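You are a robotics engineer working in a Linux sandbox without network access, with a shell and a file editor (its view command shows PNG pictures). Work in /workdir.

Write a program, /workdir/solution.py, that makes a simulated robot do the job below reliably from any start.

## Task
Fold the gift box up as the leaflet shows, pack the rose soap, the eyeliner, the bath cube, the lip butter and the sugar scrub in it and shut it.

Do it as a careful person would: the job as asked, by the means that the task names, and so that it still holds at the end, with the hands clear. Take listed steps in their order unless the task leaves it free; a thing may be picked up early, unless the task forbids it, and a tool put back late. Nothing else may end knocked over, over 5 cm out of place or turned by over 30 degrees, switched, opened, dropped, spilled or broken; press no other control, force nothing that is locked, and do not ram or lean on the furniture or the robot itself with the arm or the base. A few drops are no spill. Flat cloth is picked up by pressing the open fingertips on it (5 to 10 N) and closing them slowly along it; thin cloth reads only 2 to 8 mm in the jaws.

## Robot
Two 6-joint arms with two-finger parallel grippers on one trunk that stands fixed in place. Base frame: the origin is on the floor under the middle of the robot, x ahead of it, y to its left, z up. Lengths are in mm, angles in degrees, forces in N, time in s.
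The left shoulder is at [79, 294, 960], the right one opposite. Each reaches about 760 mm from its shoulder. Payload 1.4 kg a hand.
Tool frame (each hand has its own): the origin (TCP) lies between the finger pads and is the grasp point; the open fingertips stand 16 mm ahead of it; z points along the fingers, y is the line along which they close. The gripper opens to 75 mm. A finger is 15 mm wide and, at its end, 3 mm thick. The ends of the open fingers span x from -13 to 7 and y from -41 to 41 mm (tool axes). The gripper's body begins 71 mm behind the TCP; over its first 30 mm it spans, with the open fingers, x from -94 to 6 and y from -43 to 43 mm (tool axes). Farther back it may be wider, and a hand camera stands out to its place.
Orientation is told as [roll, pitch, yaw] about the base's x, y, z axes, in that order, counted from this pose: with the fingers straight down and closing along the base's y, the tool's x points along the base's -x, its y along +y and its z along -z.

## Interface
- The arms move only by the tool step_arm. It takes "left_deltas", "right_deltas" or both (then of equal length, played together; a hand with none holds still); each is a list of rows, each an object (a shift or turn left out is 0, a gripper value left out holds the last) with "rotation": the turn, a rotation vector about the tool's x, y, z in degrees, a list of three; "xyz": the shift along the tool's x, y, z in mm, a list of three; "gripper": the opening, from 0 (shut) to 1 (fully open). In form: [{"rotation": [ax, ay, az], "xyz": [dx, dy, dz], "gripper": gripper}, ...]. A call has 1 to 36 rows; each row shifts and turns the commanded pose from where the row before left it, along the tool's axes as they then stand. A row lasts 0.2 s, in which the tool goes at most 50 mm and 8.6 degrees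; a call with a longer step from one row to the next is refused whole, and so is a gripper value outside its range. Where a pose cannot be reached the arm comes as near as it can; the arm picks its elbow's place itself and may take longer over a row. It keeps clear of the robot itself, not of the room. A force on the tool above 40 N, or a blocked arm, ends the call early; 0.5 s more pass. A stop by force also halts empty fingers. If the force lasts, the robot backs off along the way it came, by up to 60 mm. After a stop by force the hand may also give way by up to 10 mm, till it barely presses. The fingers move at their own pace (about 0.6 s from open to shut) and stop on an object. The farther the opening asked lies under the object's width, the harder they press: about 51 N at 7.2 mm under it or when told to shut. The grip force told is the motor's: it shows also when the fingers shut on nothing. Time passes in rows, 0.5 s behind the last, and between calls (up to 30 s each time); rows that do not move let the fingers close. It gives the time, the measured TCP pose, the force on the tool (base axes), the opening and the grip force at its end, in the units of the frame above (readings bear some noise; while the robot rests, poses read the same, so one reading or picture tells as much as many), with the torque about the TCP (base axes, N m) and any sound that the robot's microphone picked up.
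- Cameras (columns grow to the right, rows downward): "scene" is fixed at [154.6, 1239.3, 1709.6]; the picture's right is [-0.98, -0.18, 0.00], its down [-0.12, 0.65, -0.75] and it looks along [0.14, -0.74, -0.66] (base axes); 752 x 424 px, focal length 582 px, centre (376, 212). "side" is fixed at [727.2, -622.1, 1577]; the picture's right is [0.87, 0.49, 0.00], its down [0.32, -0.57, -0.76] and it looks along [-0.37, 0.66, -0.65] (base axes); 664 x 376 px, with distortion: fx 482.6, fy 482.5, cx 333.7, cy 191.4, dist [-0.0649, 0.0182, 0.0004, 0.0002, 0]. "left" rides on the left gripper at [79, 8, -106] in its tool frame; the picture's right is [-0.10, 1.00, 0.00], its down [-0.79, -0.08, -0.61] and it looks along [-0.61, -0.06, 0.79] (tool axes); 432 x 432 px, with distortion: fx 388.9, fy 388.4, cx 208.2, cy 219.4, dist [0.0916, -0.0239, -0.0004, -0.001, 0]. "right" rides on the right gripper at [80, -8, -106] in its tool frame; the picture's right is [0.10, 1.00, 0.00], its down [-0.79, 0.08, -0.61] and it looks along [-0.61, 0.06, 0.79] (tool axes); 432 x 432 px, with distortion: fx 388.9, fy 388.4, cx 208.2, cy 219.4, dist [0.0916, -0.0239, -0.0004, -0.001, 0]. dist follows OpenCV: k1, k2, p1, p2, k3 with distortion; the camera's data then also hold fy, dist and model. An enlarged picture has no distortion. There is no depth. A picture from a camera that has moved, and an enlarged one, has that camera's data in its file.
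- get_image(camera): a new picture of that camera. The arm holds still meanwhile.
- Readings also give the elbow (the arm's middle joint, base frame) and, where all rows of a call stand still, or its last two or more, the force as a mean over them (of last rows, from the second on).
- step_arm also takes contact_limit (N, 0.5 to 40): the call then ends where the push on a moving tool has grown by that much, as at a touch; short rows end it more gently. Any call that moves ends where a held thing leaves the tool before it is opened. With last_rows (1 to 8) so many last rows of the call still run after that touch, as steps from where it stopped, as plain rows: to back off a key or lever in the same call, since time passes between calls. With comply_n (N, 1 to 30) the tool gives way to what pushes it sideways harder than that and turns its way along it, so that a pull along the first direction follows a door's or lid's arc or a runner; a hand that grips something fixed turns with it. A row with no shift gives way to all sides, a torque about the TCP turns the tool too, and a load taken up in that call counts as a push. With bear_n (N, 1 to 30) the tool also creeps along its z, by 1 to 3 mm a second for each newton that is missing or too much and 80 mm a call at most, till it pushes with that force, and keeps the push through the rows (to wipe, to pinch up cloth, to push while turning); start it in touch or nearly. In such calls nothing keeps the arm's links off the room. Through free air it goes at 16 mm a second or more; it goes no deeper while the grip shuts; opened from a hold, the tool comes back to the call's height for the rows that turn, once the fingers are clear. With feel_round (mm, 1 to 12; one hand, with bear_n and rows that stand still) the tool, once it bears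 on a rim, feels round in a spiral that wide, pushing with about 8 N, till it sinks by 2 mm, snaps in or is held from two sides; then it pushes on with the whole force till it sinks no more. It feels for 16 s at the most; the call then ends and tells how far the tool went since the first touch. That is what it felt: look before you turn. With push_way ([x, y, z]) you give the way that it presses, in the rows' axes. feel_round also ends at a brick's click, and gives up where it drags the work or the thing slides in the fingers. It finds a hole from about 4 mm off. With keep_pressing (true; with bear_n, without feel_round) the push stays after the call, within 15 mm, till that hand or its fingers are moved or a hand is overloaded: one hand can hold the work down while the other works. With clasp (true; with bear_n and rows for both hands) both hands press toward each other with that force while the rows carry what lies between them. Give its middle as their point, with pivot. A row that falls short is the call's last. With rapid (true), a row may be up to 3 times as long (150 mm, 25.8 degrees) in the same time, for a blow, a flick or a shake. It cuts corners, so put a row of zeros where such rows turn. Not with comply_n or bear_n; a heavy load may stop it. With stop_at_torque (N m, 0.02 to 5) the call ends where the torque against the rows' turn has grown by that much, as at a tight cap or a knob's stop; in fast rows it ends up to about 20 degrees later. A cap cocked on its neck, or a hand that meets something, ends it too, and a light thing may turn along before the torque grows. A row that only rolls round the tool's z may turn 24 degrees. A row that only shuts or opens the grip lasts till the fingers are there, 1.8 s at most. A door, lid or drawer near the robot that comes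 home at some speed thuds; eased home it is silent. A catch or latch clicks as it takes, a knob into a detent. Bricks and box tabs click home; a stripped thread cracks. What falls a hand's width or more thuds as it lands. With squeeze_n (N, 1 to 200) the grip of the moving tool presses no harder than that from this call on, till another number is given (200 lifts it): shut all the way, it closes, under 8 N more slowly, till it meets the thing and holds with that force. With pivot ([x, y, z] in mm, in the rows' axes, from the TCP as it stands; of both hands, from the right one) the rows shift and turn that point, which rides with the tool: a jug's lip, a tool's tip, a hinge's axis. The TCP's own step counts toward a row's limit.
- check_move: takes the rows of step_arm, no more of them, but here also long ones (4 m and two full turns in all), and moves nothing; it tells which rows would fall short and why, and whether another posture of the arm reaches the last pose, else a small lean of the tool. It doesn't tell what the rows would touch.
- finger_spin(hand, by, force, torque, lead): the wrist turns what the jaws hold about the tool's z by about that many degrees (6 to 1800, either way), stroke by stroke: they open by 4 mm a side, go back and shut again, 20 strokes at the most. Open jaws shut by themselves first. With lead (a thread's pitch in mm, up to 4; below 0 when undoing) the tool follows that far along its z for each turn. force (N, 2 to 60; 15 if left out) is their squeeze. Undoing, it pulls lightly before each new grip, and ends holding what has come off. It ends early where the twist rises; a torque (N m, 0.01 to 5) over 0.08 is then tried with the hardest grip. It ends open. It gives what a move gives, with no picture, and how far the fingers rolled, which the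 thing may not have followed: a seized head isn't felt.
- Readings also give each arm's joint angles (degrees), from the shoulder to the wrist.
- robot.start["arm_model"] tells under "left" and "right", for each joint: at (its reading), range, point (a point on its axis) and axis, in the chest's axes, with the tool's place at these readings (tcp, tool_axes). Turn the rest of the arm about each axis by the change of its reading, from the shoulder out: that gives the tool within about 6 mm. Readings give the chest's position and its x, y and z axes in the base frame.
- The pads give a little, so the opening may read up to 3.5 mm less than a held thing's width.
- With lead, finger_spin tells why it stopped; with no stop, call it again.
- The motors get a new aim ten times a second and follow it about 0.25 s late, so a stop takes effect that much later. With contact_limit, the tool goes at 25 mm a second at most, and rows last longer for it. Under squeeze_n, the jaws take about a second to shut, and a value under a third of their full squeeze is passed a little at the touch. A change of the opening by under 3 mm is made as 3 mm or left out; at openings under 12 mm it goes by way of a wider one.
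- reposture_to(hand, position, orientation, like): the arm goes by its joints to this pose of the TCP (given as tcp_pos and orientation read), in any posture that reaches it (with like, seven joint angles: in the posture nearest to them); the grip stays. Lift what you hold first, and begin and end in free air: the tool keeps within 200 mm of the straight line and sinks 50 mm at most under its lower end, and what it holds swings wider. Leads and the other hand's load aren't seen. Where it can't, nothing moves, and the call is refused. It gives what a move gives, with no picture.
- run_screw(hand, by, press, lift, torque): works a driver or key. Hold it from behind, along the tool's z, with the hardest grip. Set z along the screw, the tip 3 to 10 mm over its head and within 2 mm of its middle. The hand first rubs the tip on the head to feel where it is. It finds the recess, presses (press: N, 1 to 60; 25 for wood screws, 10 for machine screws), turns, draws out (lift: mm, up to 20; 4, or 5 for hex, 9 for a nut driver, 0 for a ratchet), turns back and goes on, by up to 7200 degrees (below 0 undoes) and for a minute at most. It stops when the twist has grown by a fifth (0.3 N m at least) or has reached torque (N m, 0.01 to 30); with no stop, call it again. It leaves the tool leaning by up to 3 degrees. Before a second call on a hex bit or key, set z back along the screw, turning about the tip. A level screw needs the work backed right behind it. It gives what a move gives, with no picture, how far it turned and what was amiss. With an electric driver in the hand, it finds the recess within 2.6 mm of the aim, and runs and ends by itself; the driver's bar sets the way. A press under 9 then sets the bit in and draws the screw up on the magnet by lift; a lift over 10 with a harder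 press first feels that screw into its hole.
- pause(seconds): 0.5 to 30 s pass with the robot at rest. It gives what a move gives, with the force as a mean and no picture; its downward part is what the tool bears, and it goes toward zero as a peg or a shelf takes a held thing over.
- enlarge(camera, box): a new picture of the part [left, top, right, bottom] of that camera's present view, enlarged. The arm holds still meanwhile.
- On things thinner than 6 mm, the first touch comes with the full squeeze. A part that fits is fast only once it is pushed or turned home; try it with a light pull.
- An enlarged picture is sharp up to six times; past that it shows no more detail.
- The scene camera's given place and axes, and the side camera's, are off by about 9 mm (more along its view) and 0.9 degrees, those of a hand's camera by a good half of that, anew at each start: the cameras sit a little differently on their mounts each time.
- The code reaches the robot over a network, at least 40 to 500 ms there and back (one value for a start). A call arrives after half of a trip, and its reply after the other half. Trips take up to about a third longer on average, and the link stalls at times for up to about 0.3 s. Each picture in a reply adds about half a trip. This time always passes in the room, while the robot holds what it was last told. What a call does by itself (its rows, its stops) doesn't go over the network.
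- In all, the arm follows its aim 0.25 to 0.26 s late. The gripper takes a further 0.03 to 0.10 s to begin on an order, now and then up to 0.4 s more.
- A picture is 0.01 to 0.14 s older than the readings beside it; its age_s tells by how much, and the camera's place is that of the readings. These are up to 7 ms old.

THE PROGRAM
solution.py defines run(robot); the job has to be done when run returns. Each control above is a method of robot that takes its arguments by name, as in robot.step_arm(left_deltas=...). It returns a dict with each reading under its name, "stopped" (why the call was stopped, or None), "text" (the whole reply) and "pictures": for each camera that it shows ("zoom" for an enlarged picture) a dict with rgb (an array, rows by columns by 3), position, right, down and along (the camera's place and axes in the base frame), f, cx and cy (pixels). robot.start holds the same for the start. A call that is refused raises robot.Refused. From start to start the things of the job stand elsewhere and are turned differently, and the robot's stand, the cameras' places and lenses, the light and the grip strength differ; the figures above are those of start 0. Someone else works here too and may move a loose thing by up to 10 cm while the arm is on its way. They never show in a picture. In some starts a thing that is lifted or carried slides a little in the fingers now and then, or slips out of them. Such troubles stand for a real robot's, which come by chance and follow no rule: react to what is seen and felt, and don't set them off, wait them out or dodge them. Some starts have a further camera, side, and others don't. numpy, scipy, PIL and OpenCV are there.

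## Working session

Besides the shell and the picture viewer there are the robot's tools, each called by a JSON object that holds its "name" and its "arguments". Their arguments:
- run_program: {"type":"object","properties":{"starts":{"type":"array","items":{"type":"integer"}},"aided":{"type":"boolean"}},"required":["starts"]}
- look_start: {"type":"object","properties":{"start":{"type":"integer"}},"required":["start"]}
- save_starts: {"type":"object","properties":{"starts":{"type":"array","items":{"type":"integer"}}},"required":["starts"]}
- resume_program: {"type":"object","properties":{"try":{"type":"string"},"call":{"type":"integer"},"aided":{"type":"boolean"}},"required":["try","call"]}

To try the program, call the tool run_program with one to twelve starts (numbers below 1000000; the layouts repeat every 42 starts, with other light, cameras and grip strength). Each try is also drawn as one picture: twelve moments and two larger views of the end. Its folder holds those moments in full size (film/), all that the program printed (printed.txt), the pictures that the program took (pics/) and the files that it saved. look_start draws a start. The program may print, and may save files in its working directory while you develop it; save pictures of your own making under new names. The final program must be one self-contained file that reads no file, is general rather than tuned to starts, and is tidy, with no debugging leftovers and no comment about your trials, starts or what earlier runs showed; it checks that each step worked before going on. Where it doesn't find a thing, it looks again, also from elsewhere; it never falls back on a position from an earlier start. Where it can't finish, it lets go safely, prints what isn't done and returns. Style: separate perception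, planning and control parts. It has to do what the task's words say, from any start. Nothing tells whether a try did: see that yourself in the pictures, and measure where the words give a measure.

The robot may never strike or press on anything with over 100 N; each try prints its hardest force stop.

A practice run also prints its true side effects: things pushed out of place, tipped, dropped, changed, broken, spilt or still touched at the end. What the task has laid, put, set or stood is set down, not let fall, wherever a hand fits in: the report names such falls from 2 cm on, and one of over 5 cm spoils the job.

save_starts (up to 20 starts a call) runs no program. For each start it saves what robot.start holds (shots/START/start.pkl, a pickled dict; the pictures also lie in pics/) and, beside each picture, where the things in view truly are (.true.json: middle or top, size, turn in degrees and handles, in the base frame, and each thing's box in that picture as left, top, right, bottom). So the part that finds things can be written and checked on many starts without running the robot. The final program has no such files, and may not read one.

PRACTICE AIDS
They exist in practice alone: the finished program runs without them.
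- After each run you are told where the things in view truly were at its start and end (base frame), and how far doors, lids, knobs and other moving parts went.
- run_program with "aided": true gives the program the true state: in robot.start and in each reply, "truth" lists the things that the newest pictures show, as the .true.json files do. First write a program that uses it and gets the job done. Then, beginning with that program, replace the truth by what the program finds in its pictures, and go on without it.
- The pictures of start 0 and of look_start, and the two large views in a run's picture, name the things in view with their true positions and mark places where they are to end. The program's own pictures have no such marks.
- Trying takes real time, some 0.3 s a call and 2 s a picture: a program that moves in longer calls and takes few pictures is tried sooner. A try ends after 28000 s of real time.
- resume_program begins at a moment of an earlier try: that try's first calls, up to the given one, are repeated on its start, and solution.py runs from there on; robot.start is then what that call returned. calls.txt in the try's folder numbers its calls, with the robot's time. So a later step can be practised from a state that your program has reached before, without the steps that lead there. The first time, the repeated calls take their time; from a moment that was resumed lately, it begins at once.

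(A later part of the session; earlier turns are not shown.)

```bash
cd /workdir; cat src/a_geometry.py src/b_robot.py src/c_box.py
```

```text
"""Fold the gift box, pack the five gifts and shut it.

The file has five parts: geometry, models (robot and box), perception, planning and control.
Lengths are in mm, angles in degrees, forces in N.
"""
import copy
import itertools
import re
from dataclasses import dataclass, field, replace

import cv2
import numpy as np
from scipy import linalg, ndimage, spatial

# ======================================================================================
# Geometry
# ======================================================================================

X, Y, UP = np.eye(3)
TABLE_Z = 740.0


def unit(v):
    v = np.asarray(v, float)
    return v / np.linalg.norm(v, axis=-1, keepdims=True)


def cross(a, b):
    return np.array([a[1] * b[2] - a[2] * b[1], a[2] * b[0] - a[0] * b[2], a[0] * b[1] - a[1] * b[0]])


def sind(angle):
    return np.sin(np.radians(angle))


def cosd(angle):
    return np.cos(np.radians(angle))


def wrap(angle, period=360.0):
    return (angle + period / 2) % period - period / 2


def turn(vector):
    """Rotation matrix of a rotation vector."""
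    return cv2.Rodrigues(np.radians(np.asarray(vector, float)))[0]


def turn_vector(rotation):
    return np.degrees(cv2.Rodrigues(np.ascontiguousarray(rotation))[0].ravel())


def heading(angle):
    return np.array([cosd(angle), sind(angle), 0.0])


def bearing(v):
    return np.degrees(np.arctan2(v[1], v[0]))


def flat(p, z=0.0):
    return np.array([p[0], p[1], z], float)


def polygon_planes(polygon):
    """Outward normals and offsets of the sides of a convex polygon."""
    polygon = np.asarray(polygon, float)
    step = np.roll(polygon, -1, 0) - polygon
    normals = unit(np.stack([step[:, 1], -step[:, 0]], 1))
    normals *= np.sign(((polygon - polygon.mean(0)) * normals).sum(1))[:, None]
    return normals, (normals * polygon).sum(1)


def sample_image(image, pixels):
    """Bilinear values of an image at pixel places of any shape."""
    places = np.asarray(pixels, np.float32).reshape(-1, 2)
    count = len(places)
    places = np.pad(places, ((0, -count % 1024 + 1024 * (count == 0)), (0, 0))).reshape(-1, 1024, 2)
    values = cv2.remap(image, places, None, cv2.INTER_LINEAR, borderMode=cv2.BORDER_REPLICATE)
    return values.reshape(-1, *image.shape[2:])[:count].reshape(np.shape(pixels)[:-1] + image.shape[2:])


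def grid(centre, reach, step):
    """All places within `reach` of a centre, `step` apart on each axis."""
    return np.array(list(itertools.product(*[c + s * np.arange(-round(r / s), round(r / s) + 1)
                                             for c, r, s in zip(centre, reach, step)])))


def put(points, places):
    """Points, given in a thing's own axes, for each of its places (x, y, yaw): places x points x 3."""
    places = np.asarray(places, float)[..., None, :]
    c, s = cosd(places[..., 2]), sind(places[..., 2])
    x, y, z = np.asarray(points, float).T
    return np.stack([places[..., 0] + c * x - s * y, places[..., 1] + s * x + c * y, z + 0 * c], -1)


def beyond_box(points, low, high):
    """Distance of points to an axis-parallel box, negative inside."""
    out = np.maximum(low - points, points - high)
    return np.linalg.norm(np.maximum(out, 0), axis=-1) + np.minimum(out.max(-1), 0)


@dataclass(frozen=True, eq=False)
class Pose:
    """A hand's pose: the point between its fingertips and its axes (z along the fingers, y across the jaws)."""
    point: np.ndarray
    axes: np.ndarray

    @classmethod
    def placing(cls, local, at, axes):
        """The pose that brings a point of the hand to a place."""
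        return cls(at - axes @ local, axes)

    def at(self, local):
        return self.point + self.axes @ local

    def shifted(self, shift):
        return Pose(self.point + shift, self.axes)

    def backed(self, distance):
        return self.shifted(-distance * self.axes[:, 2])

    def turned(self, vector, about):
        rotation = turn(vector)
        return Pose(about + rotation @ (self.point - about), rotation @ self.axes)

    def gap(self, other):
        """Distance and angle to another pose."""
        return np.linalg.norm(other.point - self.point), np.linalg.norm(turn_vector(self.axes.T @ other.axes))

    def toward(self, other, share):
        return Pose(self.point + share * (other.point - self.point),
                    self.axes @ turn(share * turn_vector(self.axes.T @ other.axes)))


def hand_axes(across, tilt=0.0, lean=0.0, flip=1):
    """Axes of a hand that points down and closes along `across`.

    `tilt` swings the wrist away from `across`, `lean` swings it toward the hand's camera,
    and `flip` (1 or -1) picks the side on which the camera stands.
    """
    y = flip * across
    upright = np.stack([cross(y, -UP), y, -UP], 1)
    return turn(cross(across, UP) * tilt) @ upright @ turn(-Y * lean)


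@dataclass(frozen=True, eq=False)
class Camera:
    """A pinhole camera; the columns of `axes` are its right, down and along directions."""
    position: np.ndarray
    axes: np.ndarray
    focal: np.ndarray
    centre: np.ndarray
    dist: np.ndarray
    size: np.ndarray

    @classmethod
    def of(cls, picture):
        axes = np.stack([picture[k] for k in ("right", "down", "along")], 1).astype(float)
        u, _, vt = np.linalg.svd(axes)
        return cls(np.array(picture["position"], float), u @ vt,
                   np.array([picture["f"], picture.get("fy", picture["f"])], float),
                   np.array([picture["cx"], picture["cy"]], float),
                   np.array(picture.get("dist", np.zeros(5)), float),
                   np.array(picture["rgb"].shape[1::-1]))

    def placed(self, position, axes):
        return replace(self, position=position, axes=axes)

    def nudged(self, change):
        """The camera shifted and turned by six numbers in its own axes."""
        return self.placed(self.position + self.axes @ change[:3], self.axes @ turn(change[3:]))

    def depth(self, points):
        return (points - self.position) @ self.axes[:, 2]

    def project(self, points):
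        local = (points - self.position) @ self.axes
        xy = local[..., :2] / np.maximum(local[..., 2:], 1.0)
        if self.dist.any():
            k1, k2, p1, p2, k3 = self.dist
            x, y = xy[..., 0], xy[..., 1]
            r2 = np.minimum(x * x + y * y, 1.5)
            gain = 1 + r2 * (k1 + r2 * (k2 + r2 * k3))
            xy = np.stack([x * gain + 2 * p1 * x * y + p2 * (r2 + 2 * x * x),
                           y * gain + p1 * (r2 + 2 * y * y) + 2 * p2 * x * y], -1)
        return xy * self.focal + self.centre

    def rays(self, pixels):
        pixels = np.asarray(pixels, float)
        matrix = np.array([[self.focal[0], 0, self.centre[0]], [0, self.focal[1], self.centre[1]], [0, 0, 1]])
        xy = cv2.undistortPoints(pixels.reshape(-1, 1, 2), matrix, self.dist).reshape(pixels.shape)
        return np.concatenate([xy, np.ones_like(xy[..., :1])], -1) @ self.axes.T

    def on_level(self, pixels, z):
        rays = self.rays(pixels)
        return self.position + rays * ((z - self.position[2]) / np.minimum(rays[..., 2:], -1e-3))

    def shows(self, pixels, border=2.0):
        return ((pixels > border) & (pixels < self.size - 1 - border)).all(-1)


# ======================================================================================
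# Models: the robot
# ======================================================================================
# An arm is described in its zero posture, with the upper arm upright and the hand pointing ahead.

SIGN = {"left": 1, "right": -1}
OTHER = {"left": "right", "right": "left"}
JAWS = 75.0
TIP_AHEAD = 16.0
ZERO_JOINTS = np.array([0.0, 0.0, 90.0, 0.0, 90.0, 0.0])
JOINT_LOW = np.array([-148.0, -88.0, 22.0, -88.0, 2.0, -118.0])
JOINT_HIGH = np.array([173.0, 118.0, 175.0, 88.0, 178.0, 118.0])
JOINT_POINTS = np.array([[60, 0, -40.9], [80, 0, 0], [80, 0, 264], [325, 0, 324], [399, 0, 363.5], [434.3, 0, 324]])
JOINT_AXES = {side: np.array([[0, 0, -s], Y, Y, Y, [0, 0, s], [-s, 0, 0]], float) for side, s in SIGN.items()}
ZERO_HAND = Pose(np.array([565.3 + TIP_AHEAD, 0.0, 280.0]), np.array([[0.0, 0, 1], [0, 1, 0], [-1, 0, 0]]))
SHOULDER = {side: np.array([60.0, 300.0 * s, 960.0]) for side, s in SIGN.items()}
LENS = {side: np.array([79.5, 8.0 * s, -122.0]) for side, s in SIGN.items()}
LENS_ALONG = {side: unit([-0.61, -0.06 * s, 0.79]) for side, s in SIGN.items()}
MASSES = ((1, (80, 0, 132), 1.3), (2, (200, 0, 320), 1.0), (3, (380, 0, 350), 0.46), (4, (420, 0, 324), 0.35),
          (5, (495, 0, 322), 1.1))
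MOTOR_GIVE = np.degrees(1 / np.array([300.0, 350.0, 300.0, 20.0, 10.0, 13.0]))  # degrees for each N m
GEAR_GIVE = np.array([0.12, 0.04, 0.07, 0.45, 0.57, 0.31])  # the part that the readings don't show
_SPIN = {side: np.array([np.cross(np.eye(3), a) for a in axes]) for side, axes in JOINT_AXES.items()}


def link_frames(side, joints):
    """Rotation and origin of the six links, for one posture or many."""
    joints = np.asarray(joints, float)
    angles = np.radians(joints - ZERO_JOINTS)[..., None, None]
    turns = np.eye(3) + np.sin(angles) * _SPIN[side] + (1 - np.cos(angles)) * (_SPIN[side] @ _SPIN[side])
    rotation, origin = np.eye(3), SHOULDER[side] * [0, 1, 1]
    rotations, origins = [], []
    for i, point in enumerate(JOINT_POINTS):
        turned = rotation @ turns[..., i, :, :]
        rotation, origin = turned, origin + (rotation - turned) @ point
        rotations.append(rotation)
        origins.append(origin)
    return np.stack(rotations, -3), np.stack(origins, -2)


def hand_pose(side, joints):
    rotations, origins = link_frames(side, joints)
    return Pose(origins[5] + rotations[5] @ ZERO_HAND.point, rotations[5] @ ZERO_HAND.axes)


def joint_lines(side, joints):
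    """Axis of each joint and a point on it."""
    rotations, origins = link_frames(side, joints)
    return (np.einsum("nij,nj->ni", rotations, JOINT_AXES[side]),
            origins + np.einsum("nij,nj->ni", rotations, JOINT_POINTS))


def joint_torques(side, joints, force, at):
    axes, points = joint_lines(side, joints)
    return (axes * np.cross(at - points, force)).sum(1) / 1000


def sag(side, joints):
    """How far the joints give under the arm's own weight."""
    rotations, origins = link_frames(side, joints)
    return GEAR_GIVE * sum(joint_torques(side, joints, -9.81 * mass * UP, origins[link] + rotations[link] @ centre)
                           * (np.arange(6) <= link) for link, centre, mass in MASSES)


def solve_joints(side, pose):
    """The joint angles for a pose; beyond the arm's reach they lie outside their range."""
    upper, fore, crook = 264.0, np.hypot(245, 60), np.degrees(np.arctan2(60, 245))
    wrist = pose.at([-44.0, 0.0, -166.3 - TIP_AHEAD]) - SHOULDER[side]
    yaw = bearing(wrist)
    m = turn(-UP * yaw) @ pose.axes @ ZERO_HAND.axes.T
    pitch = np.degrees(np.arctan2(-m[2, 0], m[0, 0]))
    swing = np.degrees(np.arcsin(np.clip(m[1, 0], -1, 1)))
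    roll = np.degrees(np.arctan2(-m[1, 2], m[1, 1]))
    ahead, up = np.hypot(wrist[0], wrist[1]) - 20 - 74 * cosd(pitch), wrist[2] + 74 * sind(pitch)
    span = np.clip(np.hypot(ahead, up), 20, upper + fore - 0.01)
    shoulder = np.degrees(np.arctan2(ahead, up) - np.arccos((upper**2 + span**2 - fore**2) / (2 * upper * span)))
    elbow = 180 + crook - np.degrees(np.arccos((upper**2 + fore**2 - span**2) / (2 * upper * fore)))
    elbow -= (np.hypot(ahead, up) - span) / 4
    s = SIGN[side]
    return np.array([-s * yaw, shoulder, elbow, pitch - shoulder - elbow + 90, 90 + s * swing, -s * roll])


def joint_room(joints):
    """How far the tightest joint is from its limit."""
    return np.minimum(joints - JOINT_LOW, JOINT_HIGH - joints).min(-1)


def _spheres():
    """Rows of link, centre, radius, jaw (-1, 1, or 0 for none) and part."""
    rows = [(0, (60, 0, -55), 48), (1, (80, 0, 0), 55), *[(1, (80, 0, z), 40) for z in (70, 130, 190)],
            (2, (80, 0, 264), 58), (2, (125, 0, 315), 48), *[(2, (x, 0, 324), 36) for x in (185, 230, 275)],
            (3, (325, 0, 324), 48), (3, (360, 0, 360), 38), (3, (399, 0, 392), 45), (4, (408, 0, 324), 40)]
    rows = [(link, centre, radius, 0, 0 if link < 2 else 1) for link, centre, radius in rows]
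    body = [((-44, 0, -132), 33), ((85, 0, -128), 25), ((52, 0, -130), 13), ((22, 0, -128), 14)]
    body += [((x, y, -103), 20) for x in (-76, -44, -12) for y in (-26, 0, 26)]
    rows += [(5, ZERO_HAND.at(centre), radius, 0, 2) for centre, radius in body]
    for jaw in (-1, 1):
        for depth, radius, places in ((3, 3, (4, -4)), (14, 4, (3, -6, -14)), (28, 5, (2, -8, -17, -26)),
                                      (44, 7, (0, -12, -24, -37)), (62, 11, (-3, -19, -35, -52)),
                                      (80, 13, (-8, -32, -56, -80))):
            rows += [(5, ZERO_HAND.at([x, jaw * (radius - 1), -depth]), radius, jaw, 4 if depth < 70 else 3)
                     for x in places]
    return [np.array(column) for column in zip(*rows)]


SPHERE_LINK, SPHERE_CENTRE, RADII, SPHERE_JAW, SPHERE_PART = _spheres()
UPPER_ARM, HAND, FINGERS = SPHERE_PART == 0, SPHERE_PART >= 2, SPHERE_PART == 4


def arm_spheres(side, joints, opening):
    """Centres of the spheres that cover an arm, for one posture or many."""
    rotations, origins = link_frames(side, joints)
    centres = SPHERE_CENTRE + (np.asarray(opening, float)[..., None] * SPHERE_JAW / 2)[..., None] * Y
    return origins[..., SPHERE_LINK, :] + (rotations[..., SPHERE_LINK, :, :] @ centres[..., None])[..., 0]


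class ArmModel:
    """An arm as it truly is. Its errors: shift (3) and tilt (2) of its foot, and an offset for each joint.

    Postures are given as the motors read them.
    """
    USUAL_SAG = np.array([0.0, 0.35, 0.45, 0.15, 0.0, 0.0])

    def __init__(self, side, errors):
        self.side, self.offsets = side, errors[5:11]
        self.tilt = turn(flat(errors[3:5]))
        self.shift = errors[:3] + SHOULDER[side] - self.tilt @ SHOULDER[side]

    def _placed(self, points):
        return points @ self.tilt.T + self.shift

    def _joints(self, posture):
        return posture + self.offsets + sag(self.side, posture)

    def pose(self, posture):
        pose = hand_pose(self.side, self._joints(posture))
        return Pose(self._placed(pose.point), self.tilt @ pose.axes)

    def spheres(self, postures, opening):
        return self._placed(arm_spheres(self.side, postures + self.offsets + self.USUAL_SAG, opening))

    def twists(self, posture):
        """The twist (turn, shift) by which each error moves the hand."""
        axes, points = joint_lines(self.side, self._joints(posture))
        lines = [(X, SHOULDER[self.side]), (Y, SHOULDER[self.side]), *zip(axes @ self.tilt.T, self._placed(points))]
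        return [[0, 0, 0, *axis] for axis in np.eye(3)] + [np.radians([*axis, *cross(at, axis)]) for axis, at in lines]

    def posture(self, pose, exact=False):
        joints = solve_joints(self.side, Pose((pose.point - self.shift) @ self.tilt, self.tilt.T @ pose.axes))
        return joints - self.offsets - (sag(self.side, joints) if exact else self.USUAL_SAG)

    def give(self, posture, force, contact):
        """How far beyond a posture the motors must aim so that a point of the hand presses with a force."""
        if not np.any(force):
            return np.zeros(6)
        return (MOTOR_GIVE + GEAR_GIVE) * joint_torques(self.side, posture, force, hand_pose(self.side, posture).at(contact))

    def stiffness(self, posture):
        """Force for each mm by which the fingertips are aimed under a level that they rest on."""
        torques = np.array([joint_torques(self.side, posture, axis, hand_pose(self.side, posture).point) for axis in np.eye(3)])
        return np.linalg.inv(1000 * torques * np.radians(MOTOR_GIVE + GEAR_GIVE) @ torques.T)[2, 2]


def beyond_trunk(points):
    """Distance to the plate that carries the arms and to the mast on it."""
    plate = beyond_box(points, np.array([-45.0, -450, 850]), np.array([165.0, 450, 893]))
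    return np.minimum(plate, np.hypot(points[..., 0] + 50, points[..., 1]) - 45)


# ======================================================================================
# Models: the box
# ======================================================================================
# The flat blank has the axes u (to the box's right) and v (to its back); w is across the card.

CARD = 3.0
FLOOR_Z = TABLE_Z + CARD


@dataclass(frozen=True, eq=False)
class Panel:
    """A convex panel. Its first side is the crease to its parent; `cut` lists its cut edges as polylines."""
    parent: str
    hinge: tuple
    outward: tuple
    outline: tuple
    cut: tuple

    def mirrored(self, parent):
        def flip(points):
            return tuple((-u, v) for u, v in points)
        return Panel(parent, *flip((self.hinge, self.outward)), flip(self.outline), tuple(map(flip, self.cut)))


def _panels():
    def both(*lines):
        return lines + tuple(tuple((-u, v) for u, v in line) for line in lines)

    def trapezium(a, b):
        return ((-a[0], a[1]), a, b, (-b[0], b[1]))

    def ear(s):
        rim = ((132.7, 84.6 * s), (132.7, 123.5 * s), (122.4, 143.5 * s), (84.4, 143.5 * s), (84.4, 84.6 * s))
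        return Panel("right side", (108.0, 83.2 * s), (0, s), ((84.4, 83.2 * s), (132.7, 83.2 * s)) + rim[1:-1], (rim,))

    wing = ((77.6, 145.7), (85.9, 147.7), (94.7, 153.3), (104.6, 164.0), (113.3, 177.8), (122.2, 195.8),
            (122.2, 278.6), (77.6, 296.3))
    right = {
        "side": Panel("base", (81.5, 0.0), (1, 0), ((81.5, -84.6), (81.5, 84.6), (134.6, 84.6), (134.6, -84.6)),
                      (((134.6, -84.6), (134.6, 84.6)),)),
        "front ear": ear(-1), "back ear": ear(1),
        "wing": Panel("lid", (76.8, 237.0), (1, 0), wing[-1:] + wing[:-1], (wing,))}
    panels = {
        "base": Panel(None, (0.0, 0.0), (0, 1), trapezium((81.5, -86.5), (81.5, 86.5)), ()),
        "front": Panel("base", (0.0, -86.5), (0, -1), trapezium((82.8, -86.5), (82.8, -141.0)),
                       both(((82.8, -88.0), (82.8, -141.0)))),
        "top": Panel("front", (0.0, -139.5), (0, -1), trapezium((79.0, -139.5), (79.0, -146.3)), ()),
        "inner": Panel("top", (0.0, -146.3), (0, -1), trapezium((79.0, -146.3), (76.0, -197.4)),
                       both(((79.0, -146.3), (76.0, -197.4), (63.0, -197.4)), ((60.1, -200.5), (29.5, -200.5)))
                       + (((26.0, -197.4), (-26.0, -197.4)),)),
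        "back": Panel("base", (0.0, 86.5), (0, 1), trapezium((81.7, 86.5), (81.7, 139.8)),
                      both(((81.7, 88.0), (81.7, 139.8)))),
        "lid": Panel("back", (0.0, 139.5), (0, 1), trapezium((77.4, 139.5), (77.4, 302.4)), ()),
        "tuck": Panel("lid", (0.0, 302.4), (0, 1), trapezium((72.1, 302.4), (60.5, 347.3)),
                      (((72.1, 304.0), (60.5, 347.3), (-60.5, 347.3), (-72.1, 304.0)),))}
    for name, panel in right.items():
        panels["right " + name] = panel
        panels["left " + name] = panel.mirrored(panel.parent.replace("right", "left"))
    return panels


PANELS = _panels()
NAMES = list(PANELS)
INDEX = {name: i for i, name in enumerate(NAMES)}
SLOTS = [((s * 26.8, -81.7), (s * 62.5, -81.7), (s * 62.5, -78.0), (s * 26.8, -78.0)) for s in (1, -1)]
_PLANES = [polygon_planes(panel.outline) for panel in PANELS.values()]
SIDE_NORMALS = np.array([np.resize(n, (8, 2)) for n, _ in _PLANES])
SIDE_OFFSETS = np.array([np.resize(d, 8) for _, d in _PLANES])


class Box:
    """The box's state: x, y and yaw of its base, then the angle of each crease."""

    def __init__(self, values):
        self.values = np.array(values, float)
        self.axes = turn(UP * self.values[2])
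        self.centre = flat(self.values, TABLE_Z + CARD / 2)
        rotations, origins = [self.axes], [self.centre]
        for name, angle in zip(NAMES[1:], self.values[3:]):
            panel = PANELS[name]
            rotation, origin = rotations[INDEX[panel.parent]], origins[INDEX[panel.parent]]
            hinge = flat(panel.hinge)
            bent = rotation @ turn([panel.outward[1] * angle, -panel.outward[0] * angle, 0])
            rotations.append(bent)
            origins.append(origin + (rotation - bent) @ hinge)
        self.rotations, self.origins = np.array(rotations), np.array(origins)

    @classmethod
    def blank(cls, x, y, yaw):
        return cls([x, y, yaw] + [0] * (len(NAMES) - 1))

    @staticmethod
    def slot(name):
        return 2 + INDEX[name]

    def __getitem__(self, name):
        return self.values[self.slot(name)]

    @property
    def place(self):
        return self.values[:3]

    def moved(self, place):
        return Box(np.concatenate([place, self.values[3:]]))

    def bent(self, angles):
        values = self.values.copy()
        for name, angle in angles.items():
            values[self.slot(name)] = angle
        return Box(values)

    def at(self, u, v, height=0.0):
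        """A point in the base's axes, at a height over the table."""
        return flat(self.centre + self.axes @ [u, v, 0], TABLE_Z + height)

    def local(self, points):
        return (points - flat(self.centre, TABLE_Z)) @ self.axes

    def holds(self, place):
        """Whether a place lies on the box's floor."""
        return np.abs(self.local(flat(place))[:2]).max() < 78

    def on(self, name, u, v, w=0.0):
        """Where a point of the flat blank is now."""
        return self.origins[INDEX[name]] + self.rotations[INDEX[name]] @ [u, v, w]

    def carry(self, owners, points):
        return self.origins[owners] + np.einsum("nij,nj->ni", self.rotations[owners], points)

    def in_panels(self, points):
        """Points in the axes of each panel: panels x points x 3."""
        return (points[None] - self.origins[:, None]) @ self.rotations

    @staticmethod
    def beyond_outline(local):
        """How far points, given for each panel, lie outside its outline."""
        return (local[..., :2] @ SIDE_NORMALS.transpose(0, 2, 1) - SIDE_OFFSETS[:, None]).max(-1)

    def distances(self, points):
        """Distance of points to each panel: panels x points."""
        local = self.in_panels(points)
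        return np.hypot(np.maximum(self.beyond_outline(local), 0), local[..., 2]) - CARD / 2

    def crossings(self, eye, points, slack=0.0):
        """Where the rays from `eye` through points meet each panel, in mm behind the points (inf: not at all)."""
        start = self.in_panels(eye[None])
        way = self.in_panels(points) - start
        share = -start[..., 2] / np.where(np.abs(way[..., 2]) < 1e-6, 1e-6, way[..., 2])
        hit = (self.beyond_outline(start + way * share[..., None]) < slack) & (share > 0)
        return np.where(hit, (share - 1) * np.linalg.norm(points - eye, axis=1), np.inf)

    def corners(self, names=NAMES):
        return np.array([self.on(name, u, v) for name in names for u, v in PANELS[name].outline])


# ======================================================================================
# Models: the other things on the table
# ======================================================================================

LEAFLET_SLOPE = np.array([cosd(60), 0.0, sind(60)])
LEAFLET = np.array([TABLE_Z * UP + s * 203 * Y + h * 293 * LEAFLET_SLOPE for s, h in ((-1, 0), (1, 0), (1, 1), (-1, 1))])


def beyond_leaflet(points, place):
    """Distance to the wedge that the leaflet's stand fills."""
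    local = (points - flat(place, TABLE_Z)) @ turn(UP * place[2])
    depth, width, _ = LEAFLET[2]
    return np.max([local @ cross(LEAFLET_SLOPE, Y), local[..., 0] - depth - 15, np.abs(local[..., 1]) - width], 0)


@dataclass(eq=False)
class Gift:
    """A gift: its size and range of hues (none for black), and once it is found its place (x, y, yaw) and level."""
    name: str
    size: tuple
    round: bool
    hues: tuple
    place: np.ndarray = None
    level: float = TABLE_Z

    @property
    def radius(self):
        return self.size[0] / 2 if self.round else np.hypot(*self.size[:2]) / 2

    @property
    def middle(self):
        return flat(self.place, self.level + self.size[2] / 2)

    def rim(self):
        """Points around its foot and the outward directions there, in its own axes."""
        if self.round:
            outward = np.array([heading(angle) for angle in range(0, 360, 15)])
            return outward * self.radius, outward
        outward = np.repeat([X, Y, -X, -Y], 6, 0)
        along = np.cross(UP, outward) * np.tile(np.linspace(-0.8, 0.8, 6), 4)[:, None]
        return (outward + along) * self.size / 2, outward

    def distance(self, points):
        local = (points - flat(self.place, self.level)) @ turn(UP * self.place[2])
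        if self.round:
            local = np.stack([np.hypot(local[..., 0], local[..., 1]), 0 * local[..., 0], local[..., 2]], -1)
        high = np.multiply(self.size, [0.5, 0.5, 1])
        return beyond_box(local, high * [-1, -1, 0], high)


def all_gifts():
    return [Gift("rose soap", (60, 40, 20), False, (315, 361)), Gift("eyeliner", (75, 20, 18), False, None),
            Gift("bath cube", (40, 36, 20), False, (85, 197)), Gift("lip butter", (38, 38, 19), True, (33, 70)),
            Gift("sugar scrub", (42, 42, 20), True, (200, 232))]
```

```bash
cd /workdir; cat src/d_views.py src/e_belief.py src/f_things.py
```

```text
# ======================================================================================
# Perception: pictures
# ======================================================================================

FINGER_CORNERS = np.array([[9, -2, 3], [9, 5, 3], [-9, -2, 3], [-9, 5, 3], [9, 29, -62], [-58, -2, -54], [-96, -2, -78],
                           [-96, 24, -78], [9, -2, -80], [9, 30, -80]], float)
FINGERTIP = np.array([7.0, 1.5, 0.0])


def between(values, low, high, soft):
    """1 well inside a range, 0 well outside it."""
    return np.clip(np.minimum(values - low, high - values) / soft + 0.5, 0, 1)


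class View:
    """A picture with what the robot's joints and jaws read when it was taken."""

    def __init__(self, name, picture, postures, openings):
        self.name, self.told, self.postures, self.openings = name, Camera.of(picture), postures, openings
        if name in SIGN:
            hand = hand_pose(name, postures[name])
            self.mount = Pose((self.told.position - hand.point) @ hand.axes, hand.axes.T @ self.told.axes)
        self.rgb = cv2.GaussianBlur(picture["rgb"].astype(np.float32), (0, 0), 0.8)
        self.tone = np.ascontiguousarray(self.rgb[..., 2])
        red, green, blue = np.moveaxis(np.log(cv2.blur(self.rgb, (3, 3)) + 8), -1, 0)
        glare = np.clip((blue - np.log(215)) / np.log(255 / 215), 0, 1) * (red > np.log(245))
        self.card = (between(red + blue - 2 * green, 0.33 - 0.2 * glare, 0.85, 0.1) * between(red - blue, -0.25, 0.45, 0.1)
                     * between(red + blue, 2 * np.log(85), np.inf, 0.5)).astype(np.float32)
        self.free = np.ones_like(self.tone)

    def camera(self, errors):
        """The camera as it truly stands, and the twist (turn, shift) by which each error moves it.

        A camera has six errors of its mount: shift and turn. A hand's camera has its arm's errors before these.
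        """
        camera, twists = self.told, []
        if self.name in SIGN:
            model, posture = ArmModel(self.name, errors), self.postures[self.name]
            pose = model.pose(posture)
            camera, twists = camera.placed(pose.at(self.mount.point), pose.axes @ self.mount.axes), model.twists(posture)
        camera = camera.nudged(errors[-6:])
        twists += [[0, 0, 0, *axis] for axis in camera.axes.T]
        twists += [np.radians([*axis, *cross(camera.position, axis)]) for axis in camera.axes.T]
        return camera, np.array(twists)

    def moved(self, posture):
        """The view that this hand's camera would have in another posture, for planning."""
        view = copy.copy(self)
        view.postures = {**self.postures, self.name: posture}
        return view

    def mask_robot(self, camera, models):
        """Mark the pixels that the robot may cover."""
        self.free[:] = 1
        for side, model in models.items():
            if side == self.name:
                pose = model.pose(self.postures[side])
                for jaw in (-1, 1):
                    corners = (FINGER_CORNERS + Y * self.openings[side] / 2) * [1, jaw, 1] @ pose.axes.T + pose.point
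                    outline = cv2.convexHull(camera.project(corners).astype(np.int32))
                    cv2.fillConvexPoly(self.free, outline, 0)
                    cv2.polylines(self.free, [outline], True, 0, 8)
                self.free[-int(0.2 * camera.size[1]):] = 0
                continue
            centres = model.spheres(self.postures[side], self.openings[side])
            for pixel, depth, radius in zip(camera.project(centres), camera.depth(centres), RADII):
                if depth > 40:
                    cv2.circle(self.free, pixel.astype(int), int((radius + 10) * camera.focal[0] / depth), 0, -1)

    def usable(self, camera, pixels):
        return camera.shows(pixels) & (sample_image(self.free, pixels) > 0.99)

    def contrast(self, pixels, normals, shifts):
        """How well the picture steps from card to dark along the normals, at each shift: 0 to 1."""
        places = pixels[:, None] + shifts[..., None] * normals[:, None]
        bright, dark = (sample_image(self.tone, places + s * normals[:, None]) for s in (-1.2, 1.2))
        card = sample_image(self.card, places - 3.5 * normals[:, None])
        return (bright - dark) / (bright + 20) * np.clip(2 * card, 0, 1)

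    def fingertip(self, pixel):
        """The end of a finger that stands dark against the card near a pixel, or None."""
        left, top = np.maximum(np.round(pixel).astype(int) - 28, 0)
        tone, card = (image[top:top + 56, left:left + 56] for image in (self.tone, self.card))
        if card[:4].min() < 0.3 or card[:40, [0, -1]].mean() < 0.9:
            return None
        level = (np.median(tone[:4]) + tone.min()) / 2
        count, labels = cv2.connectedComponents((tone < level).astype(np.uint8))
        rows, columns = np.nonzero(labels)
        if count != 2 or not 6 < rows.min() < 44:
            return None
        end = rows < rows.min() + 4
        return np.array([left + columns[end].mean(), top + rows.min() - 0.5])


def rim_points(corners, inset, count=14):
    """Pairs of points just inside and just outside a convex outline."""
    inside, outside = [], []
    for a, b in zip(corners, np.roll(corners, -1, 0)):
        along, inward = unit(b - a), corners.mean(0) - a
        inward = unit(inward - along * (inward @ along))
        points = a + np.outer((np.arange(count) + 0.5) / count, b - a)
        inside.append(points + inset * inward)
        outside.append(points - inset * inward)
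    return np.vstack(inside), np.vstack(outside)


def outline_scores(view, camera, image, inside, outside, places, cap=1.0):
    """For each place of a rigid thing, how much higher the image is inside its outline than outside: -1 to 1."""
    a, b = (camera.project(put(points, places)) for points in (inside, outside))
    step = np.clip((sample_image(image, a) - sample_image(image, b)) / cap, -1, 1)
    return (step * view.usable(camera, a) * view.usable(camera, b)).mean(1)


def _edge_samples():
    """Rows of panel, point, outward direction and whether the edge is cut, every 5 mm along all edges."""
    rows = []

    def add(name, line, outward_of, cut):
        for a, b in zip(map(flat, line), map(flat, line[1:])):
            outward = unit(cross(b - a, UP))
            outward *= np.sign(outward @ outward_of(a))
            count = max(1, round(np.linalg.norm(b - a) / 5))
            rows.extend((INDEX[name], a + (b - a) * (i + 0.5) / count, outward, cut) for i in range(count))

    for name, panel in PANELS.items():
        middle = flat(np.mean(panel.outline, 0))
        for line in panel.cut:
            add(name, line, lambda point: point - middle, True)
        if panel.parent:
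            add(name, panel.outline[:2], lambda point: -flat(panel.outward), False)
            add(panel.parent, panel.outline[:2], lambda point: flat(panel.outward), False)
    for slot in SLOTS:
        add("base", slot + slot[:1], lambda point: flat(np.mean(slot, 0)) - point, True)
    return [np.array(column) for column in zip(*rows)]


EDGE_PANEL, EDGE_POINT, EDGE_OUTWARD, EDGE_CUT = _edge_samples()
BELOW = np.eye(len(NAMES), dtype=bool)  # BELOW[a, b]: panel b moves with the crease of panel a
for _name in NAMES[1:]:
    BELOW[:, INDEX[_name]] |= BELOW[:, INDEX[PANELS[_name].parent]]


@dataclass
class Edges:
    """Places where a camera should see a step from card to dark: against the room, or at a cut face."""
    panel: np.ndarray
    points: np.ndarray
    darkward: np.ndarray
    outline: np.ndarray
    cut: np.ndarray

    @classmethod
    def of(cls, box, eye, panels=slice(None)):
        chosen = np.isin(EDGE_PANEL, np.arange(len(NAMES))[panels])
        panel, cut = EDGE_PANEL[chosen], EDGE_CUT[chosen]
        middle = box.carry(panel, EDGE_POINT[chosen])
        outward = np.einsum("nij,nj->ni", box.rotations[panel], EDGE_OUTWARD[chosen])
        sight = unit(eye - middle)
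        face = box.rotations[panel, :, 2]
        face = face * np.sign((face * sight).sum(1, keepdims=True))
        facing, cut_seen = (face * sight).sum(1), (outward * sight).sum(1)
        away = unit(outward * facing[:, None] - face * cut_seen[:, None] + 1e-9)
        near, far = middle + face * CARD / 2, middle - face * CARD / 2
        shown = box.crossings(eye, near - 0.5 * away, 1.0).min(0) > -4
        beyond = box.crossings(eye, np.where(cut_seen[:, None] > 0, far, near) + away * (3 - 1.7 * cut[:, None])).min(0)
        backed = np.isfinite(box.crossings(eye, near - 3 * away).min(0))
        slot = cut & (panel == INDEX["base"])
        strip = cut & (cut_seen > 0.35)
        first = shown & backed & (strip | slot | np.isinf(beyond))
        second = shown & strip & ~slot & np.isfinite(beyond) & (beyond > 0)
        parts = ((panel, panel), (near, far), (away, -away), (np.isinf(beyond), ~strip), (cut, cut))
        return cls(*[np.concatenate([a[first], b[second]]) for a, b in parts])

    def seen(self, view, camera):
        """The edges that lie in the picture, with their pixels and normals there."""
        pixels = camera.project(self.points)
        keep = view.usable(camera, pixels) & (camera.depth(self.points) > 40)
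        edges = Edges(*[values[keep] for values in vars(self).values()])
        slopes = np.stack([camera.project(edges.points + axis) - pixels[keep] for axis in np.eye(3)], -1)
        normals = unit(np.einsum("nij,nj->ni", slopes, edges.darkward) + 1e-9)
        return edges, pixels[keep], normals, np.einsum("ni,nij->nj", normals, slopes)


def box_twists(box):
    """The twist by which each of the box's values moves the panels below it."""
    twists = [[0, 0, 0, *X], [0, 0, 0, *Y], np.radians([*UP, *cross(box.centre, UP)])]
    for name in NAMES[1:]:
        panel = PANELS[name]
        axis = box.rotations[INDEX[name]] @ cross(flat(panel.outward), UP)
        twists.append(np.radians([*axis, *cross(box.on(name, *panel.hinge), axis)]))
    return np.array(twists)


def twist_slopes(points, gradients, twists):
    """Change of measurements with given gradients when their points are moved by each twist."""
    return np.hstack([np.cross(points, gradients), gradients]) @ twists.T


# ======================================================================================
# Perception: one estimate of the box and of the errors of arms and cameras
# ======================================================================================

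MOUNT_SPREAD, MOUNT_PLAY = [2.5, 3.5, 5.5, 0.4, 0.4, 0.4], [0.15, 0.15, 0.15, 0.02, 0.02, 0.02]
ARM_SPREAD = [7.0, 5.0, 2.5, 0.45, 0.7, 0.6, 0.8, 0.8, 2.6, 1.3, 2.8] + MOUNT_SPREAD
ARM_PLAY = np.array([0.1, 0.1, 0.1, 0.01, 0.01, 0.1, 0.04, 0.04, 0.1, 0.1, 0.06] + MOUNT_PLAY)
FIXED_SPREAD = [6.0, 6.0, 10.0, 0.7, 0.7, 0.7]
FIXED_PLAY = np.array([0.3, 0.3, 0.5, 0.02, 0.02, 0.02])
BOX_VALUES = 2 + len(NAMES)
_ENDS = np.cumsum([0, BOX_VALUES] + 2 * [len(ARM_SPREAD)] + 2 * [len(FIXED_SPREAD)])
BLOCKS = {name: slice(*_ENDS[i:i + 2]) for i, name in enumerate(("box", "left", "right", "scene", "side"))}
EDGE_STEP = 0.13
DOUBT = 6.0
WIDEST = {"front": 100, "top": 95, "back": 95, "lid": 96}


class Belief:
    """Mean and covariance, refined with each picture by fitting the box's edges."""

    def __init__(self):
        spread = [200, 200, 40] + [0.2] * (BOX_VALUES - 3) + 2 * ARM_SPREAD + 2 * FIXED_SPREAD
        self.mean, self.covariance = np.zeros(len(spread)), np.diag(np.square(spread))

    @property
    def box(self):
        return Box(self.mean[:BOX_VALUES])

    def spread(self, name):
        return np.sqrt(self.covariance[Box.slot(name), Box.slot(name)])

    def model(self, side):
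        return ArmModel(side, self.mean[BLOCKS[side]])

    def camera(self, view):
        return view.camera(self.mean[BLOCKS[view.name]])[0]

    def mask(self, view):
        view.mask_robot(self.camera(view), {side: self.model(side) for side in SIGN})

    def loosen(self, slots, spreads):
        self.covariance[slots, slots] += np.square(spreads)

    def expect_place(self, place, shift, yaw):
        self.mean[:3] = place
        self.loosen([0, 1, 2], [shift, shift, yaw])

    def expect_angle(self, name, angle, spread):
        slot = Box.slot(name)
        self.mean[slot] = angle
        self.covariance[slot], self.covariance[:, slot] = 0, 0
        self.loosen(slot, spread)

    def find_blank(self, view):
        """Search the whole table for the flat blank; tells how well it was found."""
        self.mask(view)
        camera = self.camera(view)
        rim = Edges.of(Box.blank(0, 0, 0), UP * 1e5)
        points, outward = rim.points[rim.outline][::4], rim.darkward[rim.outline][::4]
        place, score = np.array([430.0, 200, 0]), 0
        for inset, reach, step in ((22, (240, 360, 180), (30, 30, 9)), (8, (32, 32, 9), (8, 8, 3))):
            places = grid(place, reach, step)
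            scores = outline_scores(view, camera, view.card, points - inset * outward, points + inset * outward, places)
            place, score = places[scores.argmax()], scores.max()
        self.mean[:3] = place
        return score

    def update(self, view, reach=0.0):
        """Fit a picture; gives the share of the expected edges that it shows. A poor fit changes nothing.

        The box is first searched for, as far as the doubt about it goes and `reach` beyond.
        """
        self.mask(view)
        block, play = BLOCKS[view.name], ARM_PLAY if view.name in SIGN else FIXED_PLAY
        size, known = len(self.mean), copy.deepcopy(self)
        state = np.concatenate([self.mean, 0 * play])
        state[:3] = self._search_place(view, reach)
        share = 0.0
        for radius in (12, 8, 5, None, 5, 3.5, 3, 3):
            camera, twists = view.camera(state[block] + state[size:])
            box = Box(state[:BOX_VALUES])
            if radius is None:
                for name, angle in self._search_angles(view, camera, box).items():
                    known.expect_angle(name, angle, DOUBT - 1)
                    state[Box.slot(name)] = angle
                continue
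            prior = np.concatenate([known.mean, 0 * play])
            weights = linalg.block_diag(np.linalg.inv(known.covariance), np.diag(play**-2))
            edges, pixels, normals, gradients = Edges.of(box, camera.position, known.sure_panels()).seen(view, camera)
            if len(pixels) < 15:
                return 0.0
            offsets, found = self._nearest_steps(view, pixels, normals, radius)
            slopes = np.zeros((len(offsets), len(state)))
            slopes[:, :BOX_VALUES] = twist_slopes(edges.points, gradients, box_twists(box))
            slopes[:, 3:BOX_VALUES] *= BELOW[1:, edges.panel].T
            slopes[:, block] = slopes[:, size:] = -twist_slopes(edges.points, gradients, twists)
            noise = np.hypot(max(radius / 5, 0.6), np.linalg.norm(gradients, axis=1) * np.where(edges.cut, 0.25, 0.8))
            tips = self._fingertip_terms(view, camera, twists, state)
            step = np.zeros_like(state)
            for _ in range(5):
                misfit = (offsets - slopes @ step) / noise
                trust = found / (1 + (misfit / 1.5)**2)**2 / noise**2 / 5
                information = weights + slopes.T @ (slopes * trust[:, None]) + tips[0]
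                step = np.linalg.solve(information, slopes.T @ (trust * offsets) + tips[1] + weights @ (prior - state))
            state += step
            if radius <= 5:
                share = np.mean(found & (np.abs(misfit) < 2.5)) + 1e-6
        if share > 0.45:
            self.mean, self.covariance = state[:size], np.linalg.inv(information)[:size, :size]
        return share

    def promise(self, view):
        """How much a view would tell: the gain in information, and the number of edge samples on each panel."""
        block, box = BLOCKS[view.name], self.box
        camera, twists = view.camera(self.mean[block])
        edges, _, _, gradients = Edges.of(box, camera.position).seen(view, camera)
        moving = twist_slopes(edges.points, gradients, box_twists(box))
        moving[:, 3:] *= BELOW[1:, edges.panel].T
        slopes = np.hstack([moving, -twist_slopes(edges.points, gradients, twists)]) / 2
        slots = np.r_[BLOCKS["box"], block]
        play = np.diag(np.r_[np.zeros(BOX_VALUES), ARM_PLAY if view.name in SIGN else FIXED_PLAY]**2)
        gain = np.linalg.slogdet(np.eye(len(slots)) + slopes.T @ slopes @ (self.covariance[np.ix_(slots, slots)] + play))[1]
        gain -= np.linalg.slogdet(np.eye(len(slots)) + slopes.T @ slopes @ play)[1]
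        return gain / 2, np.bincount(edges.panel, minlength=len(NAMES))

    def sure_panels(self):
        doubtful = np.array([False] + [self.spread(name) > DOUBT for name in NAMES[1:]])
        return ~BELOW[doubtful].any(0)

    @staticmethod
    def _nearest_steps(view, pixels, normals, radius):
        shifts = np.arange(-radius - 1, radius + 1.1, 0.5)
        contrast = view.contrast(pixels, normals, shifts[None])
        best = np.clip((contrast * np.exp(-0.5 * (shifts / radius)**2)).argmax(1), 1, len(shifts) - 2)
        before, peak, after = (contrast[np.arange(len(best)), best + k] for k in (-1, 0, 1))
        fine = np.clip(0.5 * (before - after) / np.minimum(before - 2 * peak + after, -1e-6), -1, 1)
        return shifts[best] + 0.5 * fine + 0.2, peak > EDGE_STEP

    def _fingertip_terms(self, view, camera, twists, state):
        """What the fingertips in a hand's own picture tell about its camera's mount."""
        information, pull = np.zeros((len(state), len(state))), np.zeros(len(state))
        if view.name in SIGN and view.openings[view.name] > JAWS - 3:
            block = BLOCKS[view.name]
            pose = ArmModel(view.name, state[block] + state[len(self.mean):]).pose(view.postures[view.name])
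            for jaw in (-1, 1):
                tip = pose.at((FINGERTIP + Y * view.openings[view.name] / 2) * [1, jaw, 1])
                pixel = camera.project(tip)
                found = view.fingertip(pixel)
                if found is not None:
                    slopes = np.zeros((2, len(state)))
                    gradients = (camera.project(tip + np.eye(3)) - pixel).T
                    slopes[:, block.stop - 6:block.stop] = -twist_slopes(tip, gradients, twists[-6:])
                    trust = 0.2 / (1 + np.sum((found - pixel)**2) / 100)
                    information += trust * slopes.T @ slopes
                    pull += trust * slopes.T @ (found - pixel)
        return information, pull

    def _search_place(self, view, reach):
        camera, twists = view.camera(self.mean[BLOCKS[view.name]])
        box = self.box
        edges, _, _, gradients = Edges.of(box, camera.position, self.sure_panels()).seen(view, camera)
        if edges.outline.sum() < 15:
            return box.place
        slopes = np.zeros((len(gradients), len(self.mean)))
        slopes[:, :3] = twist_slopes(edges.points, gradients, box_twists(box)[:3])
        slopes[:, BLOCKS[view.name]] = -twist_slopes(edges.points, gradients, twists)
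        doubt = np.sqrt(((slopes @ self.covariance) * slopes).sum(1)) / np.linalg.norm(gradients, axis=1)
        reach = min(reach + 2.5 * np.percentile(doubt, 80), 130)
        edges = Edges.of(box, camera.position, self.sure_panels())
        chosen = np.flatnonzero(edges.outline)[::2]
        points, darkward = box.local(edges.points[chosen]) + UP * TABLE_Z, edges.darkward[chosen] @ box.axes
        place = box.place
        while reach > 3:
            step = max(reach / 6, 2)
            places = grid(place, (reach, reach, min(reach / 3.5, 25)), (step, step, step / 2.5))
            inset = 0.5 * step + 1.5
            scores = outline_scores(view, camera, view.card, points - inset * darkward, points + inset * darkward, places)
            place = places[(scores * (1 - 0.1 * np.linalg.norm((places - place)[:, :2], axis=1) / reach)).argmax()]
            reach = 1.5 * step if step > 2 else 0
        return place

    def _search_angles(self, view, camera, box):
        """Try each crease that is in doubt, or that the picture doesn't bear out, through its range.

        Gives the angles at which the picture clearly shows them.
        """
        found = {}
        for name in NAMES[1:]:
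            panels, spread = BELOW[INDEX[name]], self.spread(name)
            present = edge_support(view, camera, box, panels)
            if spread <= DOUBT and present > -2:
                continue
            local = (box.corners(np.array(NAMES)[panels]) - box.on(name, *PANELS[name].hinge)) @ box.rotations[INDEX[name]]
            step = np.degrees(2.5 / np.hypot(local @ flat(PANELS[name].outward), local[:, 2]).max())
            angles = np.arange(0, WIDEST.get(name, 125), step)
            scores = np.array([edge_support(view, camera, bent, panels) + area_support(view, camera, bent)
                               for bent in (box.bent({name: angle}) for angle in angles)])
            scores -= np.minimum(((angles - box[name]) / (spread + 3))**2, 3 if spread > DOUBT else 7)
            best = angles[scores.argmax()]
            lead = scores.max() - scores[np.abs(angles - best) > 4 * step].max()
            if (lead > 1.5 and edge_support(view, camera, box.bent({name: best}), panels) > 2.5
                    and (spread > DOUBT or abs(best - box[name]) > step) and name != "top"):
                found[name], box = best, box.bent({name: best})
        return found


def edge_support(view, camera, box, panels):
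    """How many more of the edges of some panels a picture shows than it lacks."""
    edges, pixels, normals, gradients = Edges.of(box, camera.position, panels).seen(view, camera)
    shifts = np.outer(0.7 + 1.5 * np.linalg.norm(gradients, axis=1), np.linspace(-1, 1, 7))
    steps = view.contrast(pixels, normals, shifts).max(1)
    return np.sum((np.clip(steps / (2 * EDGE_STEP), 0, 1) - 0.55) * np.where(edges.cut, 1, 0.6))


def area_support(view, camera, box):
    """How well the box covers what has the colour of card, and nothing else."""
    covered = np.zeros_like(view.card)
    for name in NAMES:
        corners = box.corners([name])
        if camera.depth(corners).min() > 10:
            cv2.fillConvexPoly(covered, camera.project(corners).astype(np.int32), 1)
    return np.sum(covered * view.free * (view.card - 0.35)) * (camera.depth(box.centre) / camera.focal[0])**2 / 120


# ======================================================================================
# Perception: the leaflet and the gifts
# ======================================================================================

def find_leaflet(view, camera):
    """Place of the leaflet's lower edge, and how well it was found."""
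    image = np.log(view.rgb.min(2) + 20)
    place, score = np.array([700.0, 200, 0]), 0
    for inset, reach, step in ((25, (225, 400, 45), (25, 25, 7.5)), (10, (32, 32, 9), (8, 8, 3)), (5, (9, 9, 3), (3, 3, 1))):
        places = grid(place, reach, step)
        scores = outline_scores(view, camera, image, *rim_points(LEAFLET, inset), places, 0.35)
        place, score = places[scores.argmax()], scores.max()
    return place, score


def likeness(view, gift):
    """An image that is about 1 higher on a gift than around it."""
    if gift.hues is None:
        return -np.log(view.rgb[..., 0] + 10) / 0.3
    hue, saturation, value = np.moveaxis(cv2.cvtColor(view.rgb / 255, cv2.COLOR_RGB2HSV), -1, 0)
    half = np.ptp(gift.hues) / 2
    return (between(wrap(hue - np.mean(gift.hues)), -half, half, 8) * saturation * value / (value + 0.06) / 0.14).astype(np.float32)


def open_to_view(view, camera, box, leaflet):
    """The pixels that are not hidden by the robot, the leaflet or the raised parts of the box."""
    free = view.free.copy()
    for corners in [put(LEAFLET, leaflet)] + [box.corners([name]) for name in NAMES]:
        if corners[:, 2].max() > TABLE_Z + 25 and camera.depth(corners).min() > 10:
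            corners[:, 2] = np.maximum(corners[:, 2], TABLE_Z + 22)
            cv2.fillConvexPoly(free, cv2.convexHull(camera.project(corners).astype(np.int32)), 0)
    return free


def gift_scores(gift, level, camera, image, free, places, inset):
    """How well the outline of a gift shows at each of some places: at most 1.

    In the box only a gift's top shows its colour; its sides take that of the card.
    """
    top, outward = (put(points, places) for points in gift.rim())
    outward[..., :2] -= places[:, None, :2]
    top[..., 2] = level + gift.size[2]
    outline = top - UP * gift.size[2] * (((top - camera.position) * outward).sum(-1, keepdims=True) < 0)
    outside = camera.project(outline + inset * outward)
    seen = camera.shows(outside) & (sample_image(free, outside) > 0.99)
    steps = [np.tanh(1.5 * (sample_image(image, camera.project(rim - inset * outward)) - sample_image(image, outside)))
             for rim in (top, outline)]
    steps = np.average(steps, 0, (0.85, 0.15) if level > TABLE_Z else (0.25, 0.75))
    return (steps * seen).sum(1) / np.maximum(seen.sum(1), 0.9 * seen.shape[1])


def find_gift(view, camera, gift, box, leaflet):
    """Where a gift most likely lies in a picture: how well it shows there, its place and its level."""
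    image, free = likeness(view, gift), open_to_view(view, camera, box, leaflet)
    cells = np.stack(np.meshgrid(np.arange(130, 860, 5.0), np.arange(-520, 520, 5.0), [TABLE_Z + 12]), -1)[:, :, 0]
    pixels = camera.project(cells)
    seen = camera.shows(pixels) * (camera.depth(cells) > 40) * sample_image(free, pixels)
    values = sample_image(cv2.blur(image, (5, 5)), pixels)
    near, around = (ndimage.gaussian_filter(values * seen, size) / (ndimage.gaussian_filter(seen, size) + 1e-6)
                    for size in (gift.size[1] / 15, gift.size[1] / 5 + 2))
    blobs = (near - around) * seen
    peaks = (blobs == ndimage.maximum_filter(blobs, 9)) & (blobs > 0.15)
    best = 0.0, None, TABLE_Z
    for cell in cells[peaks][np.argsort(-blobs[peaks])[:12 if gift.hues is None else 4]]:
        place, level = flat(cell), FLOOR_Z if box.holds(cell) else TABLE_Z
        pixel = camera.depth(cell) / camera.focal[0]
        for inset, reach, step, sweep, turning in ((4, 0.45 * gift.size[0], 4, 90, 10), (2.5, 6, 2, 12, 4), (0, 2.1, 0.7, 4, 1)):
            places = grid(place, (reach, reach, 0 if gift.round else sweep), (step, step, turning))
            scores = gift_scores(gift, level, camera, image, free, places, max(inset, 1.6 * pixel))
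            weights = np.exp(100 * (scores - scores.max())) * (np.abs(places[:, 2] - places[scores.argmax(), 2]) < 25)
            place = weights @ places / weights.sum()
            if scores.max() < 0.5:
                break
        if scores.max() > best[0]:
            best = scores.max(), place, level
    return best
```

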